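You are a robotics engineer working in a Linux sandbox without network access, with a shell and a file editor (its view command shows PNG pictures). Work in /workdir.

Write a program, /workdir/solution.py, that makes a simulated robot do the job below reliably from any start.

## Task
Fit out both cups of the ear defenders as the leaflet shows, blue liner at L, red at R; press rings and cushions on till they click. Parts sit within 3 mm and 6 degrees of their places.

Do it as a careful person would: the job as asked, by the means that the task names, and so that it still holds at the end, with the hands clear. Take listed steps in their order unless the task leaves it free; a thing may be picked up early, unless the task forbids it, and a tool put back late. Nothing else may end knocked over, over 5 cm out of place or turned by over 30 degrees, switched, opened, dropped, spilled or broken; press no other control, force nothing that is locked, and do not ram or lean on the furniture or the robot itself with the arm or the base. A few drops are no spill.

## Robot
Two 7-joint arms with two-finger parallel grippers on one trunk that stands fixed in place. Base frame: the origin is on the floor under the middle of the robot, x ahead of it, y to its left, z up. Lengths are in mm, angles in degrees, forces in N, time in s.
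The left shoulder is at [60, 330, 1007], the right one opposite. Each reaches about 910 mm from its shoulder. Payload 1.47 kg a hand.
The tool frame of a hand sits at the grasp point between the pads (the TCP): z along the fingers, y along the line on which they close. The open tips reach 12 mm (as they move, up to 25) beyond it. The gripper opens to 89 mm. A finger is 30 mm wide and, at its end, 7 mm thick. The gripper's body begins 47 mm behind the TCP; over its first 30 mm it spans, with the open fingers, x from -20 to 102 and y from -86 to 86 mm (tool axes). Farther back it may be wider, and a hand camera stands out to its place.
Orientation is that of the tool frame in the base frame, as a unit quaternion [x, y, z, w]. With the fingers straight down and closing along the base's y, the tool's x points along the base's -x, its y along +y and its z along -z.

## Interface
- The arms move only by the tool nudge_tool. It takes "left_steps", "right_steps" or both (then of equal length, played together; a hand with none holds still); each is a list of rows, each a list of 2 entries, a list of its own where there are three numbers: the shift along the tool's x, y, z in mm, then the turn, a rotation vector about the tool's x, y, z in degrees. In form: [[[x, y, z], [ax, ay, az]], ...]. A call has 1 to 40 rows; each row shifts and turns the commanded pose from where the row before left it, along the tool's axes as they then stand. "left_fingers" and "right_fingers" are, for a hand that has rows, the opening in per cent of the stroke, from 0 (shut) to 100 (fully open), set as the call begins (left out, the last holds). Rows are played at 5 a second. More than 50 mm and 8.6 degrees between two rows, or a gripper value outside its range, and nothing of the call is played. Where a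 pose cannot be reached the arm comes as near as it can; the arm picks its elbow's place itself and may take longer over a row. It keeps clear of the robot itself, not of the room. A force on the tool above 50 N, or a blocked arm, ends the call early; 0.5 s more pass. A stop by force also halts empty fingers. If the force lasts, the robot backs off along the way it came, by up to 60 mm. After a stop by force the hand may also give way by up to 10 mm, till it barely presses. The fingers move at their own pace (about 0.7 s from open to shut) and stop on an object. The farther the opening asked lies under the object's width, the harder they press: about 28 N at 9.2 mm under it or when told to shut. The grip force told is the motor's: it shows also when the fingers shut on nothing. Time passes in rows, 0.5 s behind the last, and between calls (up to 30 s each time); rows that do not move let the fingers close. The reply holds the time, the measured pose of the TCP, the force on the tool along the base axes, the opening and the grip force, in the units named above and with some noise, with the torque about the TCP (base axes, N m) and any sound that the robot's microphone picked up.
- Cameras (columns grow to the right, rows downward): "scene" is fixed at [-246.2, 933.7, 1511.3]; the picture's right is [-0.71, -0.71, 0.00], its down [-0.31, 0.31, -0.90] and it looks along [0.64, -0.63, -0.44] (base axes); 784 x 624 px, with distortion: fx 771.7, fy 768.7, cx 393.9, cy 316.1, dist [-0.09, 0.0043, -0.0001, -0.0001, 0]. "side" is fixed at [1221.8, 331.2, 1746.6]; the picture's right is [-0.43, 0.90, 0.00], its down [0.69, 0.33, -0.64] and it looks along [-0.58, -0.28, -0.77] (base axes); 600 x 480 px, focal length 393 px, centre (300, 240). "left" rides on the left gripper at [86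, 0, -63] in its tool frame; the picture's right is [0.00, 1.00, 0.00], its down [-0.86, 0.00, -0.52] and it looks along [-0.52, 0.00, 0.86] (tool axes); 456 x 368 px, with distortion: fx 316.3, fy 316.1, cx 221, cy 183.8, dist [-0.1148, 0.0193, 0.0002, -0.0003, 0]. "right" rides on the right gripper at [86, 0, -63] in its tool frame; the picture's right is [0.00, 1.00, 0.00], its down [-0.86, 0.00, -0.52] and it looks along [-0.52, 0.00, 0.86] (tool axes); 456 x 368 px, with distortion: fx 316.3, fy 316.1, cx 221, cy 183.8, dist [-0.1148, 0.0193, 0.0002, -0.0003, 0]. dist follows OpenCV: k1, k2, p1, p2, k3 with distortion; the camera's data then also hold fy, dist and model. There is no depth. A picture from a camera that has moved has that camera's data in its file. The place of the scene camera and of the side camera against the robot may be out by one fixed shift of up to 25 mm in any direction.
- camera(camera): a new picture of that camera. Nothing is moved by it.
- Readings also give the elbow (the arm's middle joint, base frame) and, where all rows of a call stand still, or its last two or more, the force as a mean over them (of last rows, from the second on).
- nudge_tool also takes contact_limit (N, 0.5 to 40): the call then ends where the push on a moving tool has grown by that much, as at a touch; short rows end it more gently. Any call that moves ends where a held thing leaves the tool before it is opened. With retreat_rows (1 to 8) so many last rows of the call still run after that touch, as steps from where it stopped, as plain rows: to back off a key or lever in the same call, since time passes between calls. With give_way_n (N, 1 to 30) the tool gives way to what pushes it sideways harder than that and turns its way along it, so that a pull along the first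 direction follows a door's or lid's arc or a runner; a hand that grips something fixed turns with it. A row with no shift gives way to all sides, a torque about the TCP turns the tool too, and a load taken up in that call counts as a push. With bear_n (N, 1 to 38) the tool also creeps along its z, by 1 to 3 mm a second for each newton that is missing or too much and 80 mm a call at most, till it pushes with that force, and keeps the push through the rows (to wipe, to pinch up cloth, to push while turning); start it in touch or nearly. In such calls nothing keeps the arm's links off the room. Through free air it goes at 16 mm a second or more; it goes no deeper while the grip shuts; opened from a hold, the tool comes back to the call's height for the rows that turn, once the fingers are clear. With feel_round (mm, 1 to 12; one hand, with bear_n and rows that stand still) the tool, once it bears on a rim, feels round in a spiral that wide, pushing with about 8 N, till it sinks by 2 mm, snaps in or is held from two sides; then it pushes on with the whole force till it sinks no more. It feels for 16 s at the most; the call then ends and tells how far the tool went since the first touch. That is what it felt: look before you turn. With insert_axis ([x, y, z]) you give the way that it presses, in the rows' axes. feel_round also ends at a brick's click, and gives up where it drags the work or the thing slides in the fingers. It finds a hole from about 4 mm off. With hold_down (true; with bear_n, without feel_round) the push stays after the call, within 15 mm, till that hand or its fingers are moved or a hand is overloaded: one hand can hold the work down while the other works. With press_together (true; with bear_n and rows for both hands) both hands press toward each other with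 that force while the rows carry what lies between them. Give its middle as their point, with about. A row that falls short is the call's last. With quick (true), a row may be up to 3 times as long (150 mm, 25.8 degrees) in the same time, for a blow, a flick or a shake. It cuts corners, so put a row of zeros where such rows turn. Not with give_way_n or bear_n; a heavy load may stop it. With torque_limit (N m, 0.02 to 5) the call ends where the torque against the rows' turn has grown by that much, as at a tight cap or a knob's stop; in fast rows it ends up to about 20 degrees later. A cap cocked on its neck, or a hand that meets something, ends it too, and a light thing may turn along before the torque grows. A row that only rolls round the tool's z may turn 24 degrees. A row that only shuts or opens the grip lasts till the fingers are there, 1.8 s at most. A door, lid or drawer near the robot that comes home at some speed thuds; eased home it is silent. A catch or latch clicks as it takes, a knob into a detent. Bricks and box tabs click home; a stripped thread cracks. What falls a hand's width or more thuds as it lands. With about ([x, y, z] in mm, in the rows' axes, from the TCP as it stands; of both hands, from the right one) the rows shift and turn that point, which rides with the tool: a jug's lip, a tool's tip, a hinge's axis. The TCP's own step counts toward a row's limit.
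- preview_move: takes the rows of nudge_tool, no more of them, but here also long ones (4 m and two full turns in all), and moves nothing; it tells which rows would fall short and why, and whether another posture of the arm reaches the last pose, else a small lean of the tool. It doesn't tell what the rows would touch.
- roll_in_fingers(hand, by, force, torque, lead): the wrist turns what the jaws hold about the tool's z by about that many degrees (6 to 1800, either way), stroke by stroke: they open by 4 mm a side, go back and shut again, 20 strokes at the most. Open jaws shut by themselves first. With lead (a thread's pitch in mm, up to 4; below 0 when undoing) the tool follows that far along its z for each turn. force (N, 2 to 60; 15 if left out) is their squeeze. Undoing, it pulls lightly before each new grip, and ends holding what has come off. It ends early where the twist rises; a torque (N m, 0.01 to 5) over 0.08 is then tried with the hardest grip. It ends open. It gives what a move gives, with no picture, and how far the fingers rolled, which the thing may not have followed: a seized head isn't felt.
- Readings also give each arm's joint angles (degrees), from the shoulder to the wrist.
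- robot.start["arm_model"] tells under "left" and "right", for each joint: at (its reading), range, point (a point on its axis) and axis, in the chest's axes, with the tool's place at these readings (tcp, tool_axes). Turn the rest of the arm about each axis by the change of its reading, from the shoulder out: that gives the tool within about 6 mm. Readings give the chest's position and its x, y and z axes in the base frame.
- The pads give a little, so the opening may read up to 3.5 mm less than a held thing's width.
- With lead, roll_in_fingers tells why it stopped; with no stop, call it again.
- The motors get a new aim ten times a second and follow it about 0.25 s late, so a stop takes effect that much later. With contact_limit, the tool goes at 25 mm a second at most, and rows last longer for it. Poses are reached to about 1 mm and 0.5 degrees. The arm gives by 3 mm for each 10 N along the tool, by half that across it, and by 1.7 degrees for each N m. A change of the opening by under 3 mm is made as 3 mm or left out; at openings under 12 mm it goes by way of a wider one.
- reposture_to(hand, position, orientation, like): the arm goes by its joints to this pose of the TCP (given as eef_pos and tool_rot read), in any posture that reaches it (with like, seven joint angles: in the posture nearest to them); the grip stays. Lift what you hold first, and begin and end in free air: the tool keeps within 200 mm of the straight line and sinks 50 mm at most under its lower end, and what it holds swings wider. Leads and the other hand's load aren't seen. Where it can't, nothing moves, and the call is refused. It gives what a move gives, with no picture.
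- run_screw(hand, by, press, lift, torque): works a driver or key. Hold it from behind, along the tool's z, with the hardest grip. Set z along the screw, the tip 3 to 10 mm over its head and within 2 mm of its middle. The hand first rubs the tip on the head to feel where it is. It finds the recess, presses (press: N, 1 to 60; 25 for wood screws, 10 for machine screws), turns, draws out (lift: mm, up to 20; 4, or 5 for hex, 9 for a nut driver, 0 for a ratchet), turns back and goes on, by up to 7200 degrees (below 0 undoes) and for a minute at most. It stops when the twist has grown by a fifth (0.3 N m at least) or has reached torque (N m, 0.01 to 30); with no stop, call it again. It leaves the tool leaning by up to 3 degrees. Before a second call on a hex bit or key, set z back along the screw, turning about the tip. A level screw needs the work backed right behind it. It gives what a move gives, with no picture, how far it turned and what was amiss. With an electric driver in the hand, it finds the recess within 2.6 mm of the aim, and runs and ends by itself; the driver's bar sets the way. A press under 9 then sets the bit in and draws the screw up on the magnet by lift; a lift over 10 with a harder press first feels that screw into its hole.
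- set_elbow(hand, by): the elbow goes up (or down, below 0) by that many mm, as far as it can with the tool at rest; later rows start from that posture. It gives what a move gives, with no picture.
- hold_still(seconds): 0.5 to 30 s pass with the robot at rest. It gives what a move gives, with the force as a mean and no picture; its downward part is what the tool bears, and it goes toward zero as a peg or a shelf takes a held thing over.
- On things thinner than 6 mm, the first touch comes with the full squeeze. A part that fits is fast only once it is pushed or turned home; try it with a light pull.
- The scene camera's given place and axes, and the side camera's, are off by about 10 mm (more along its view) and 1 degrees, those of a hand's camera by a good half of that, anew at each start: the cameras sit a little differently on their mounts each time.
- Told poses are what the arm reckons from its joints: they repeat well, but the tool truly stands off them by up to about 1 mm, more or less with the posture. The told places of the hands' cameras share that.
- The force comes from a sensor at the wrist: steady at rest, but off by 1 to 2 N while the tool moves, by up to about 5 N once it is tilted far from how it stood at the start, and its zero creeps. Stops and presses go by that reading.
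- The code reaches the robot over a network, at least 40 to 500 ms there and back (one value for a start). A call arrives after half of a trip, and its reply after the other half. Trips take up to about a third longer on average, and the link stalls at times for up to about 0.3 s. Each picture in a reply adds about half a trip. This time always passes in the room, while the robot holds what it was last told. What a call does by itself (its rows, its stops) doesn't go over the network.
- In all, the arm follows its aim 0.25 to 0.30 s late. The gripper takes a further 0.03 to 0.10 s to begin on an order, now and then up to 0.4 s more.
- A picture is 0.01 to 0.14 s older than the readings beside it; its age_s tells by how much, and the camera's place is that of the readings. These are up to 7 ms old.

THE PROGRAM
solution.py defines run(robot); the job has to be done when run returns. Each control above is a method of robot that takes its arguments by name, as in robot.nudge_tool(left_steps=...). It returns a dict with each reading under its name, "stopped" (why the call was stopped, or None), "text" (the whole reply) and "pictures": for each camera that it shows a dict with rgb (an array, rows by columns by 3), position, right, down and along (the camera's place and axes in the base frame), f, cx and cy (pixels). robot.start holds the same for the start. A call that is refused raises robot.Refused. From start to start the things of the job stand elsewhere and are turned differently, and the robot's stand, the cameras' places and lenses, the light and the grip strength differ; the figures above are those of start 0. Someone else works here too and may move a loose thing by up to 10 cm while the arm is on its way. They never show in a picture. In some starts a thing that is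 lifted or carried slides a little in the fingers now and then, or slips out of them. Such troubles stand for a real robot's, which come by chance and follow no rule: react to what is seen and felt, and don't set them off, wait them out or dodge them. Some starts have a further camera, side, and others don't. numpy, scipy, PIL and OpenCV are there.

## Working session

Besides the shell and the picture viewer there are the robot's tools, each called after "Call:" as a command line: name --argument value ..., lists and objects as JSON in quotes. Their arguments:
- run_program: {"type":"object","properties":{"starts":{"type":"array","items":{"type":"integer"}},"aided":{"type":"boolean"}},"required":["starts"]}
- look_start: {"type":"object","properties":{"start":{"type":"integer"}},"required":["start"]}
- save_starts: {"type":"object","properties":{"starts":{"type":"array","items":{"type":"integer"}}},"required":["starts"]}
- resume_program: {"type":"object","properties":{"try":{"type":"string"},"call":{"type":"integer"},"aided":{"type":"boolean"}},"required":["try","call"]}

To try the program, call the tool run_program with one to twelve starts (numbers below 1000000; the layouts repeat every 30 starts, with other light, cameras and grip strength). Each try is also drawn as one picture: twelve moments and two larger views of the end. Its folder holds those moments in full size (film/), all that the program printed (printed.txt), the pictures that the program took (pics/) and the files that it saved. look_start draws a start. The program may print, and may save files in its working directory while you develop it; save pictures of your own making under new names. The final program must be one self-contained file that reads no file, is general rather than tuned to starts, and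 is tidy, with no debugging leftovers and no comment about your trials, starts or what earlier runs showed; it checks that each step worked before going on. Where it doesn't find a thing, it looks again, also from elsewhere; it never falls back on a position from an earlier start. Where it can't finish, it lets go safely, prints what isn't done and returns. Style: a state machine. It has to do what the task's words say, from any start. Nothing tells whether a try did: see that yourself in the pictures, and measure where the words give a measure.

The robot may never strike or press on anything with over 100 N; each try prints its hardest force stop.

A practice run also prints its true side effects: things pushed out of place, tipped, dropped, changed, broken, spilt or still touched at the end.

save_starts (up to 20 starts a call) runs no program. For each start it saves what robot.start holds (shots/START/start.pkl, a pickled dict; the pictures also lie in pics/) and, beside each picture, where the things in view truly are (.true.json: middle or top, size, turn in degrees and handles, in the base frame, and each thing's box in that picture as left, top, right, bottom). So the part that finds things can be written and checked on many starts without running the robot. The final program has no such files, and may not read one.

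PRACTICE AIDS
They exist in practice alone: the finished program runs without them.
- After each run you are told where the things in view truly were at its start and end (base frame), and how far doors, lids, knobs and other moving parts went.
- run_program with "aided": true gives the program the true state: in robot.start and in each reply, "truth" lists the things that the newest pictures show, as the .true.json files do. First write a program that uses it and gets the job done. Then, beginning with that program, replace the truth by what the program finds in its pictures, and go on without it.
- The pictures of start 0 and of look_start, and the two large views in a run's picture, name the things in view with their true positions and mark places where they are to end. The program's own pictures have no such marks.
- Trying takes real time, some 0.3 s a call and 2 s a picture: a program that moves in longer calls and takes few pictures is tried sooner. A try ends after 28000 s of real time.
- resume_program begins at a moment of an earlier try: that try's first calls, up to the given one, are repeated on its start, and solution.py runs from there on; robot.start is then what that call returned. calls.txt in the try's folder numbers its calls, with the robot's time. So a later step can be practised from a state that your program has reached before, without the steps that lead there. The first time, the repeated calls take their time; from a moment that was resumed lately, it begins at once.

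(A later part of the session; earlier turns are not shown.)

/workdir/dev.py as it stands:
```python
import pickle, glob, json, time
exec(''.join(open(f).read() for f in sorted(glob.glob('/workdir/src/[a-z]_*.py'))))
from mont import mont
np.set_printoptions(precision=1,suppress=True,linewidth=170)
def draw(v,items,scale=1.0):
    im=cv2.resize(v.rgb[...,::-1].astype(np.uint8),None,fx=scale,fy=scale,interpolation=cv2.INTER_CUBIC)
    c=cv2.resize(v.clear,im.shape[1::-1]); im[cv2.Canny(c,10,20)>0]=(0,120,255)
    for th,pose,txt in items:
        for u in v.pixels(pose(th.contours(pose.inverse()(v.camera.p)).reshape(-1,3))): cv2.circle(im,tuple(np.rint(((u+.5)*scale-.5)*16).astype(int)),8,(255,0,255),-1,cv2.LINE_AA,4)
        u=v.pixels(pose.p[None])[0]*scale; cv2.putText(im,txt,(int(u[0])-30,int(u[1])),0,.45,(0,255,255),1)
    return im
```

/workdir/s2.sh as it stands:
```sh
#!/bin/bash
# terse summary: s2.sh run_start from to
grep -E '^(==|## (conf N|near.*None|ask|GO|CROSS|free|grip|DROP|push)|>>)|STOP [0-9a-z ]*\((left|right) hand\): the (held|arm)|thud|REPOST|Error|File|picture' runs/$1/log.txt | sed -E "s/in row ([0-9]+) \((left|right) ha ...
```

Call:
run_program --starts '[104,103,101,105]' --aided true

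```text
start 104: the program ran to its end; ended at 579 s after 263 calls; force stops 0; side effects: none; picture: runs/024_start104/film.png
truly, at the start (base frame, mm): ear defenders middle [709.0, -72.0, 768.0], turned -1.0 degrees; damper pad middle [749.0, 273.0, 762.0], turned -80.0 degrees; cup liner middle [655.0, 169.0, 759.0], turned -87.0 degrees; damper pad middle [758.0, 180.0, 762.0], turned -87.0 degrees; cup liner middle [646.0, 263.0, 759.0], turned -81.0 degrees; clamp ring middle [751.0, -300.0, 762.0], turned -83.0 degrees; ear cushion middle [645.0, -307.0, 763.0], turned -88.0 degrees; clamp ring middle [757.0, -396.0, 762.0], turned -88.0 degrees; ear cushion middle [652.0, -403.0, 763.0], turned -84.0 degrees; foam tray middle [702.0, 221.0, 755.0], turned -84.0 degrees; cushion tray middle [701.0, -351.0, 755.0], turned -86.0 degrees
truly, at the end (base frame, mm): ear defenders middle [650.0, -16.0, 768.0], turned -94.0 degrees; damper pad middle [698.0, -85.0, 762.0], turned -94.0 degrees; cup liner middle [708.0, 47.0, 775.0], turned -94.0 degrees; damper pad middle [708.0, 47.0, 762.0], turned -94.0 degrees; cup liner middle [615.0, -38.0, 755.0], turned -115.0 degrees; clamp ring middle [751.0, -300.0, 762.0], turned -83.0 degrees; ear cushion middle [645.0, -307.0, 763.0], turned -88.0 degrees; clamp ring middle [757.0, -396.0, 762.0], turned -88.0 degrees; ear cushion middle [652.0, -403.0, 763.0], turned -84.0 degrees; cushion tray middle [701.0, -351.0, 755.0], turned -86.0 degrees; foam tray middle [702.0, 221.0, 755.0], turned -84.0 degrees; leaflet middle [932.0, -470.0, 883.0], turned -90.0 degrees; case lid middle [904.0, 272.0, 769.0], turned to -0.0 degrees (shut 0.0, open 170.0); spare case middle [904.0, 272.0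, 759.0], turned -83.0 degrees; spare zip bag middle [927.0, 503.0, 751.0]; sorting tray middle [930.0, 230.0, 761.0], turned -88.0 degrees
truly, parts that move: case lid turns from 0 (shut) to 170 (open) degrees: -0 at the start, -0 to -0 on the way, -0 at the end; case lid turns from 0 (shut) to 170 (open) degrees: -0 at the start, -0 to -0 on the way, -0 at the end; case lid turns from 0 (shut) to 170 (open) degrees: -0 at the start, -0 to -0 on the way, -0 at the end; case lid turns from 0 (shut) to 170 (open) degrees: -0 at the start, -0 to -0 on the way, -0 at the end; case lid turns from 0 (shut) to 170 (open) degrees: -0 at the start, -0 to -0 on the way, -0 at the end; case lid turns from 0 (shut) to 170 (open) degrees: -0 at the start, -0 to -0 on the way, -0 at the end
Stopped: the fingers find no room round the red liner.

start 103: the program ran to its end; ended at 961 s after 569 calls; force stops 0; side effects: none; picture: runs/024_start103/film.png
truly, at the start (base frame, mm): ear defenders middle [675.0, 45.0, 768.0], turned 4.0 degrees; damper pad middle [687.0, 374.0, 762.0], turned -87.0 degrees; cup liner middle [582.0, 282.0, 759.0], turned -94.0 degrees; damper pad middle [686.0, 280.0, 762.0], turned -94.0 degrees; cup liner middle [583.0, 376.0, 759.0], turned -88.0 degrees; clamp ring middle [692.0, -169.0, 762.0], turned -83.0 degrees; ear cushion middle [586.0, -176.0, 763.0], turned -88.0 degrees; clamp ring middle [698.0, -265.0, 762.0], turned -88.0 degrees; ear cushion middle [592.0, -272.0, 763.0], turned -84.0 degrees; foam tray middle [634.0, 328.0, 755.0], turned -91.0 degrees; cushion tray middle [642.0, -221.0, 755.0], turned -86.0 degrees
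truly, at the end (base frame, mm): ear defenders middle [637.0, 37.0, 768.0], turned -86.0 degrees; damper pad middle [695.0, -24.0, 762.0], turned -86.0 degrees; cup liner middle [685.0, 107.0, 775.0], turned -84.0 degrees; damper pad middle [685.0, 108.0, 762.0], turned -85.0 degrees; cup liner middle [694.0, -24.0, 775.0], turned -85.0 degrees; clamp ring middle [685.0, 107.0, 788.0], turned -85.0 degrees; ear cushion middle [685.0, 107.0, 800.0], turned -86.0 degrees; clamp ring middle [695.0, -24.0, 788.0], turned -85.0 degrees; ear cushion middle [695.0, -24.0, 800.0], turned -86.0 degrees; foam tray middle [634.0, 328.0, 755.0], turned -91.0 degrees; cushion tray middle [642.0, -221.0, 755.0], turned -86.0 degrees; leaflet middle [882.0, -320.0, 883.0], turned -90.0 degrees; case lid middle [853.0, 342.0, 769.0], turned to -0.0 degrees (shut 0.0, open 170.0); case lid middle [854.0, 422.0, 769.0], turned to -0.0 degrees (shut 0.0, open 170.0); spare case middle [853.0, 342.0, 759.0], turned -96.0 degrees; spare case middle [854.0, 422.0, 759.0], turned -83.0 degrees
truly, parts that move: case lid turns from 0 (shut) to 170 (open) degrees: -0 at the start, -0 to -0 on the way, -0 at the end; case lid turns from 0 (shut) to 170 (open) degrees: -0 at the start, -0 to -0 on the way, -0 at the end; case lid turns from 0 (shut) to 170 (open) degrees: -0 at the start, -0 to -0 on the way, -0 at the end; case lid turns from 0 (shut) to 170 (open) degrees: -0 at the start, -0 to -0 on the way, -0 at the end
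Both cups are fitted out.

start 101: the program ran to its end; ended at 386 s after 166 calls; force stops 8, the hardest at 68 N; side effects: none; picture: runs/024_start101/film.png
truly, at the start (base frame, mm): ear defenders middle [642.0, 56.0, 768.0], turned 85.0 degrees; damper pad middle [679.0, 344.0, 762.0], turned -85.0 degrees; cup liner middle [576.0, 248.0, 759.0], turned -92.0 degrees; damper pad middle [680.0, 250.0, 762.0], turned -92.0 degrees; cup liner middle [575.0, 342.0, 759.0], turned -86.0 degrees; clamp ring middle [651.0, -146.0, 762.0], turned -85.0 degrees; ear cushion middle [546.0, -151.0, 763.0], turned -90.0 degrees; clamp ring middle [656.0, -242.0, 762.0], turned -90.0 degrees; ear cushion middle [550.0, -247.0, 763.0], turned -86.0 degrees; cushion tray middle [601.0, -196.0, 755.0], turned -88.0 degrees; foam tray middle [628.0, 296.0, 755.0], turned -89.0 degrees
truly, at the end (base frame, mm): ear defenders middle [589.0, 57.0, 768.0], turned -88.0 degrees; damper pad middle [679.0, 344.0, 762.0], turned -85.0 degrees; cup liner middle [576.0, 248.0, 759.0], turned -92.0 degrees; damper pad middle [548.0, 143.0, 774.0], turned -62.0 degrees; cup liner middle [575.0, 342.0, 759.0], turned -86.0 degrees; clamp ring middle [651.0, -146.0, 762.0], turned -85.0 degrees; ear cushion middle [546.0, -151.0, 763.0], turned -90.0 degrees; clamp ring middle [656.0, -242.0, 762.0], turned -90.0 degrees; ear cushion middle [550.0, -247.0, 763.0], turned -86.0 degrees; foam tray middle [628.0, 296.0, 755.0], turned -89.0 degrees; leaflet middle [832.0, -320.0, 883.0], turned -90.0 degrees; case lid middle [803.0, 342.0, 769.0], turned to -0.0 degrees (shut 0.0, open 170.0); cushion tray middle [601.0, -196.0, 755.0], turned -88.0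 degrees; case lid middle [804.0, 422.0, 769.0], turned to -0.0 degrees (shut 0.0, open 170.0); spare case middle [803.0, 342.0, 759.0], turned -96.0 degrees; spare case middle [804.0, 422.0, 759.0], turned -83.0 degrees
truly, parts that move: case lid turns from 0 (shut) to 170 (open) degrees: -0 at the start, -0 to -0 on the way, -0 at the end; case lid turns from 0 (shut) to 170 (open) degrees: -0 at the start, -0 to -0 on the way, -0 at the end; case lid turns from 0 (shut) to 170 (open) degrees: -0 at the start, -0 to -0 on the way, -0 at the end; case lid turns from 0 (shut) to 170 (open) degrees: -0 at the start, -0 to -0 on the way, -0 at the end; case lid turns from 0 (shut) to 170 (open) degrees: -0 at the start, -0 to -0 on the way, -0 at the end
Stopped: the damper pad is nowhere to be seen.

start 105: the program ran to its end; ended at 361 s after 185 calls; force stops 0; side effects: none; picture: runs/024_start105/film.png
truly, at the start (base frame, mm): ear defenders middle [712.0, 30.0, 768.0], turned -101.0 degrees; damper pad middle [777.0, 404.0, 762.0], turned -81.0 degrees; cup liner middle [681.0, 302.0, 759.0], turned -88.0 degrees; damper pad middle [785.0, 310.0, 762.0], turned -88.0 degrees; cup liner middle [674.0, 395.0, 759.0], turned -82.0 degrees; clamp ring middle [744.0, -182.0, 762.0], turned -83.0 degrees; ear cushion middle [638.0, -190.0, 763.0], turned -88.0 degrees; clamp ring middle [751.0, -278.0, 762.0], turned -88.0 degrees; ear cushion middle [645.0, -285.0, 763.0], turned -84.0 degrees; cushion tray middle [695.0, -234.0, 755.0], turned -86.0 degrees
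truly, at the end (base frame, mm): ear defenders middle [652.0, 14.0, 768.0], turned -83.0 degrees; damper pad middle [777.0, 404.0, 762.0], turned -81.0 degrees; cup liner middle [681.0, 302.0, 759.0], turned -89.0 degrees; damper pad middle [734.0, 306.0, 769.0], turned -99.0 degrees; cup liner middle [674.0, 395.0, 759.0], turned -82.0 degrees; clamp ring middle [744.0, -182.0, 762.0], turned -83.0 degrees; ear cushion middle [638.0, -190.0, 763.0], turned -88.0 degrees; clamp ring middle [751.0, -278.0, 762.0], turned -88.0 degrees; ear cushion middle [645.0, -285.0, 763.0], turned -84.0 degrees; foam tray middle [729.0, 353.0, 755.0], turned -85.0 degrees; cushion tray middle [695.0, -234.0, 755.0], turned -86.0 degrees; leaflet middle [930.0, -321.0, 883.0], turned -90.0 degrees; case lid middle [903.0, 342.0, 769.0], turned to -0.0 degrees (shut 0.0, open 170.0); case lid middle [904.0, 422.0, 769.0], turned to -0.0 degrees (shut 0.0, open 170.0); spare case middle [903.0, 342.0, 759.0], turned -96.0 degrees; spare case middle [904.0, 422.0, 759.0], turned -83.0 degrees
truly, parts that move: case lid turns from 0 (shut) to 170 (open) degrees: -0 at the start, -0 to -0 on the way, -0 at the end; case lid turns from 0 (shut) to 170 (open) degrees: -0 at the start, -0 to -0 on the way, -0 at the end; case lid turns from 0 (shut) to 170 (open) degrees: -0 at the start, -0 to -0 on the way, -0 at the end; case lid turns from 0 (shut) to 170 (open) degrees: -0 at the start, -0 to -0 on the way, -0 at the end
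Stopped: 'choose_part' fails again and again.
```

```bash
cd /workdir && ./s2.sh 024_start101 | cut -c1-260 | head -50; echo; grep -n -E "passed its limit|STOP" runs/024_start101/log.txt | sed -E 's/ +/ /g' | cut -c1-200 | head -14
```

```text
0 prepare 0 survey p0 p1 p2 p3 p4 p5 0 survey p6 p7 p8 p9 p10 p11 0 survey 0 fd p12 p13 0 fd p14 p15 0 fd p16 p17 0 fd p18 p19 0 approach p20 0 pick p21 0 carry | DROP at [-67 69 54]
p22 0 search_part p23 p24 p25 | askew 0.47 [551 140 785] y-33 t77 TRUE pad[548, 143, 774] y28 t63
p26 p27 | askew 0.36 [543 -150 803] y5 t16 TRUE hion[546, -151, 763] y0 t0
p28 p29 | askew 0.55 [661 -103 779] y2 t78
p30 p31 | askew 0.62 [536 263 782] y-86 t66 TRUE iner[576, 248, 759] y-2 t0
p32 p33 p34 p35 | askew 0.00 [678 343 762] y4 t1 TRUE pad[679, 344, 762] y5 t0
p36 p37 | askew 0.59 [694 203 784] y1 t71
p38 p39 | askew 0.44 [551 141 789] y52 t73 TRUE pad[548, 143, 774] y28 t63
p40 p41 | askew 0.44 [551 -245 778] y10 t25 TRUE hion[550, -247, 763] y4 t0
p42 p43 p44 p45 p46 | CROSS FAILED
p47 | CROSS FAILED
p48 | askew 0.24 [643 -561 829] y84 t43
CROSS FAILED
p49 | CROSS FAILED
p50 | askew 0.26 [711 -561 817] y22 t55
p51 p52 | askew 0.00 [723 -238 781] y-54 t69
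p53 p54 | askew 0.43 [553 -238 786] y52 t61 TRUE hion[550, -247, 763] y4 t0
p55 p56 | askew 0.57 [727 231 778] y-88 t82
p57 p58 | askew 0.43 [667 -250 781] y-13 t53 TRUE ring[656, -242, 762] y0 t0
>> Stopped: the damper pad is nowhere to be seen.
>> Not done: damper pad at L, damper pad at R, blue liner at L, red liner at R, clamp ring at L, clamp ring at R, cushion at L, cushion at R

65: 121 l n14 co4 [592.8 -48.1 773.1] y1 l12 op34.5 g0.0 F[0 0 0] j[ 28 42 10 88 -21 42 51] e210 STOP in row 12 (left hand): the force on the tool changed by as much as 
190: 309 r n7 o89 [ 610.6 -466.5 879.6] y-0 l20 op88.8 g0.0 F[0 0 0] j[ 10 15 -26 118 22 30 -31] e-331 STOP in row 5 (right hand): the force on the tool passed its limit at 50 
193: 313 r n7 o89 [ 615.3 -466.5 877.5] y1 l21 op88.8 g0.0 F[-2 2 1] j[ 9 16 -24 118 22 29 -32] e-331 STOP in row 5 (right hand): the force on the tool passed its limit at 50 
197: 315 r n6 o89 [ 612.8 -477.6 869.3] y6 l23 op86.7 g0.1 F[ 0 1 -3] j[ 12 16 -27 122 15 22 -30] e-326 STOP in row 3 (right hand): the force on the tool passed its limit at 64 
201: 320 r n9 o89 [ 589.1 -493.6 883.7] y0 l20 op88.8 g0.1 F[0 1 0] j[ 5 12 -24 121 22 30 -35] e-342 STOP in row 6 (right hand): the force on the tool passed its limit at 50 
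206: 326 r n6 o89 [ 592.9 -493. 881.8] y-2 l21 op88.8 g0.3 F[-4 2 2] j[ 6 13 -24 122 22 28 -32] e-340 STOP in row 2 (right hand): the force on the tool passed its limit at 52 
209: 330 r n8 o89 [ 662.1 -463.7 881.1] y1 l20 op88.8 g0.1 F[0 1 0] j[ 5 23 -20 106 22 34 -29] e-335 STOP in row 6 (right hand): the force on the tool passed its limit at 50 
213: 332 r n7 o89 [ 666.1 -473.5 874.8] y2 l23 op87.9 g0.0 F[ 0 -2 -1] j[ 10 24 -24 110 15 26 -22] e-323 STOP in row 3 (right hand): the force on the tool passed its limit at 68 
217: 337 r n10 o89 [ 628.2 -464.4 893.8] y-0 l20 op88.8 g0.2 F[0 1 0] j[ 5 16 -20 114 18 32 -27] e-337 STOP in row 5 (right hand): the force on the tool passed its limit at 50 
```

```bash
cd /workdir && ./s2.sh 024_start105 | cut -c1-230 | head -40; echo;  ./s2.sh 024_start104 | cut -c1-230 | tail -16; grep -E "## plan" runs/024_start104/log.txt
```

```text
0 prepare 0 survey p0 p1 p2 p3 p4 p5 0 survey p6 p7 p8 p9 p10 p11 0 survey 0 fd p12 p13 0 fd p14 p15 0 approach p16 0 pick p17 | near m-1.00 None
0 search_part p18 0 approach p19 0 pick p20 0 carry | DROP at [84 270 53]
p21 0 search_part p22 0 approach p23 0 pick | grip left ('sides', 0, -8, 0) c5.1 o64 s44 of [731 288 754] y10 t0.0
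p24 | near m-1.00 None
0 search_part p25 0 approach p26 p27 p28 | askew 0.93 [730 288 769] y7 t14 TRUE pad[731, 290, 769] y6 t15
0 pick | grip left ('sides', 0, -8, 0) c1.6 o67 s44 of [728 289 761] y7.0 t13
0 put_down | free place [720 303 754]
0 fd p29 p30 0 approach p31 p32 p33 | askew 0.90 [722 304 771] y-1 t16 TRUE iner[681, 302, 759] y2 t0 pad[723, 305, 771] y1 t17
0 pick 0 put_down | free place [714 303 754]
0 fd p34 p35 0 approach p36 0 pick p37 | near m-1.00 None
0 search_part p38 0 approach p39 0 pick | grip left ('sides', 0, 4, 0) c10 o67 s44 of [715 302 754] y4.4 t0.0
p40 | near m-1.00 None
0 search_part p41 0 approach p42 0 pick | grip left ('sides', 0, -22, 0) c10 o67 s44 of [715 302 754] y4.5 t0.0
p43 | near m-1.00 None
0 search_part p44 0 approach p45 0 pick | grip left ('sides', -15, -8, 0) c11 o71 s46 of [715 302 754] y5.2 t0.0
p46 | near m-1.00 None
0 search_part p47 0 approach p48 0 pick | grip left ('sides', 15, -8, 0) c11 o71 s46 of [715 302 754] y5.1 t0.0
p49 | near m-1.00 None
0 search_part p50 0 approach p51 0 pick | grip left ('sides', 0, 16, 0) c11 o65 s42 of [715 301 754] y4.3 t0.0
p52 0 put_down | free place [732 303 754]
0 fd p53 p54 0 approach p55 0 pick p56 | near m-1.00 None
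0 search_part p57 | >> Stopped: 'choose_part' fails again and again.
>> Not done: damper pad at L, damper pad at R, blue liner at L, red liner at R, clamp ring at L, clamp ring at R, cushion at L, cushion at R

p23 0 search_part p24 p25 p26 | askew 0.81 [716 48 762] y-5 t1 TRUE pad[717, 48, 762] y-4 t0
0 check p27 0 press 0 check p28 | >> The damper pad HOME
1 approach p29 1 pick p30 1 carry | DROP at [-23 -65 53]
p31 1 search_part p32 p33 1 approach p34 p35 p36 | askew 0.80 [651 -77 790] y-4 t12 TRUE pad[652, -77, 792] y-5 t13
1 pick 1 put_down | free place [644 -170 750]
1 fd p37 p38 1 approach p39 1 pick p40 1 carry p41 1 set_in p42 1 check p43 1 press 1 check p44 | >> The damper pad HOME
p45 2 approach p46 2 pick p47 2 carry | DROP at [-67 127 53]
p48 2 search_part p49 2 approach p50 p51 p52 | askew 0.95 [624 118 765] y-3 t2 TRUE iner[624, 118, 766] y-3 t0
2 pick 2 carry p53 2 set_in p54 2 check p55 2 press 2 check p56 | >> The blue liner HOME
3 approach p57 3 pick p58 3 carry | DROP at [-66 -30 53]
p59 3 search_part p60 p61 3 approach p62 p63 p64 | askew 0.99 [615 -31 752] y-19 t3 TRUE iner[615, -31, 755] y-18 t0
3 pick | grip left ('sides', 90, 16, 3) c47 o77 s54 of [614 -31 747] y-18 t2.9
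3 make_room p65 3 fd p66 p67 3 approach p68 3 pick | grip right ('sides', 90, 16, 0) c25 o80 s55 of [615 -31 750] y-17 t0.0
p69 3 approach p70 p71 p72 | askew 0.90 [615 -38 752] y-25 t2 TRUE iner[615, -38, 755] y-25 t0
3 pick 3 make_room 3 pick 3 make_room 3 pick | >> Stopped: the fingers find no room round the red liner.
>> Not done: red liner at R, clamp ring at L, clamp ring at R, cushion at L, cushion at R
## plan right lean 12 to [669.1 -18.8 750. ] y-6.8 t0.0
## plan right lean 12 to [667.8 -32.3 750. ] y14.7 t0.0
## plan left lean 12 to [669.4 -13.5 750. ] y-4.3 t0.0
## plan right lean 12 to [661.7 -13.7 750. ] y-5.3 t0.0
## plan None
## plan None
```

```bash
cd /workdir && python3 vw.py 024_start101 "[23,24,25,38,39,45,46,47]" 4 0.85; grep -n -E " r n.*F\[ *-?[0-9]+ +-?[0-9]+ +-?[0-9]+\]" runs/024_start105/log.txt | sed -E 's/ +/ /g' | cut -c1-110 | head -24
```

```text
4: 14 r n29 [ 610.2 -369.6 921.1] y-0 l20 op88.7 g0.1 F[0 0 0] j[ 27 8 -32 121 11 33 -12] e-316 
22: 46 r n7 o89 [ 662.1 -270.2 1007.3] y-0 l20 op88.7 g0.1 F[0 0 0] j[ 36 14 -33 99 8 49 1] e-287 
24: 52 r n7 o89 [ 652.1 -174.6 870.4] y0 l20 op88.7 g0.1 F[0 0 0] j[ 40 24 -27 108 10 31 10] e-241 
26: 54 r n8 o89 [ 658.4 -246.2 870.3] y38 l20 op88.7 g0.1 F[0 0 0] j[ 15 22 -9 108 25 36 -50] e-298 
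28: 58 r n13 o89 [ 658.5 -214.1 869.7] y-38 l20 op88.7 g0.0 F[0 0 0] j[ 50 31 -42 102 6 41 49] e-209 
31: 62 r n8 o89 [ 652.1 -285.2 871.1] y-0 l20 op88.7 g0.1 F[0 0 0] j[ 22 20 -18 114 9 28 -1] e-290 
34: 70 r n7 o89 [ 657.5 -224.4 1012. ] y-0 l20 op88.7 g0.0 F[0 0 0] j[ 28 13 -19 98 1 50 10] e-291 
39: 75 r n9 o89 [ 673.7 5. 1011.2] y0 l20 op88.7 g0.1 F[0 0 0] j[ 39 36 -13 64 -3 64 30] e-204 
45: 81 r n7 o89 [685.4 20.7 904.2] y30 l20 op88.7 g0.0 F[0 0 0] j[30 40 -2 75 2 45 -2] e-216 
48: 83 r n6 o34 [636.7 78.2 821.1] y37 l12 op34.0 g0.1 F[0 0 0] j[35 48 0 70 0 50 -2] e-185 
49: 87 r n14 co4 [636.2 77.8 763.4] y37 l12 op34.0 g0.0 F[0 0 0] j[36 52 -1 72 2 44 -3] e-176 
50: 89 r n3 o0 [636.4 77.9 763.3] y37 l12 op10.0 g28.1 F[0 0 0] j[36 52 -1 72 2 44 -3] e-176 
51: 93 r n9 co12 [564.4 38.4 763.1] y55 l12 op10.0 g28.1 F[0 0 0] j[ 30 37 6 99 2 33 -21] e-215 
52: 95 r n3 o30 [564.5 38.4 763.4] y55 l12 op29.9 g0.2 F[0 0 0] j[ 31 37 6 99 1 33 -21] e-214 
53: 97 r n6 [564.7 38. 821.3] y55 l12 op29.9 g0.1 F[0 0 0] j[ 30 31 6 98 1 40 -20] e-226 
55: 100 r n10 o89 [ 633.4 22.2 1012. ] y0 l20 op88.7 g0.0 F[0 0 0] j[ 42 29 -10 75 -6 60 36] e-213 
61: 106 r n14 [ 610.3 -371. 922.6] y0 l20 op88.7 g0.1 F[0 0 0] j[ 15 7 -20 121 7 33 -10] e-325 
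```

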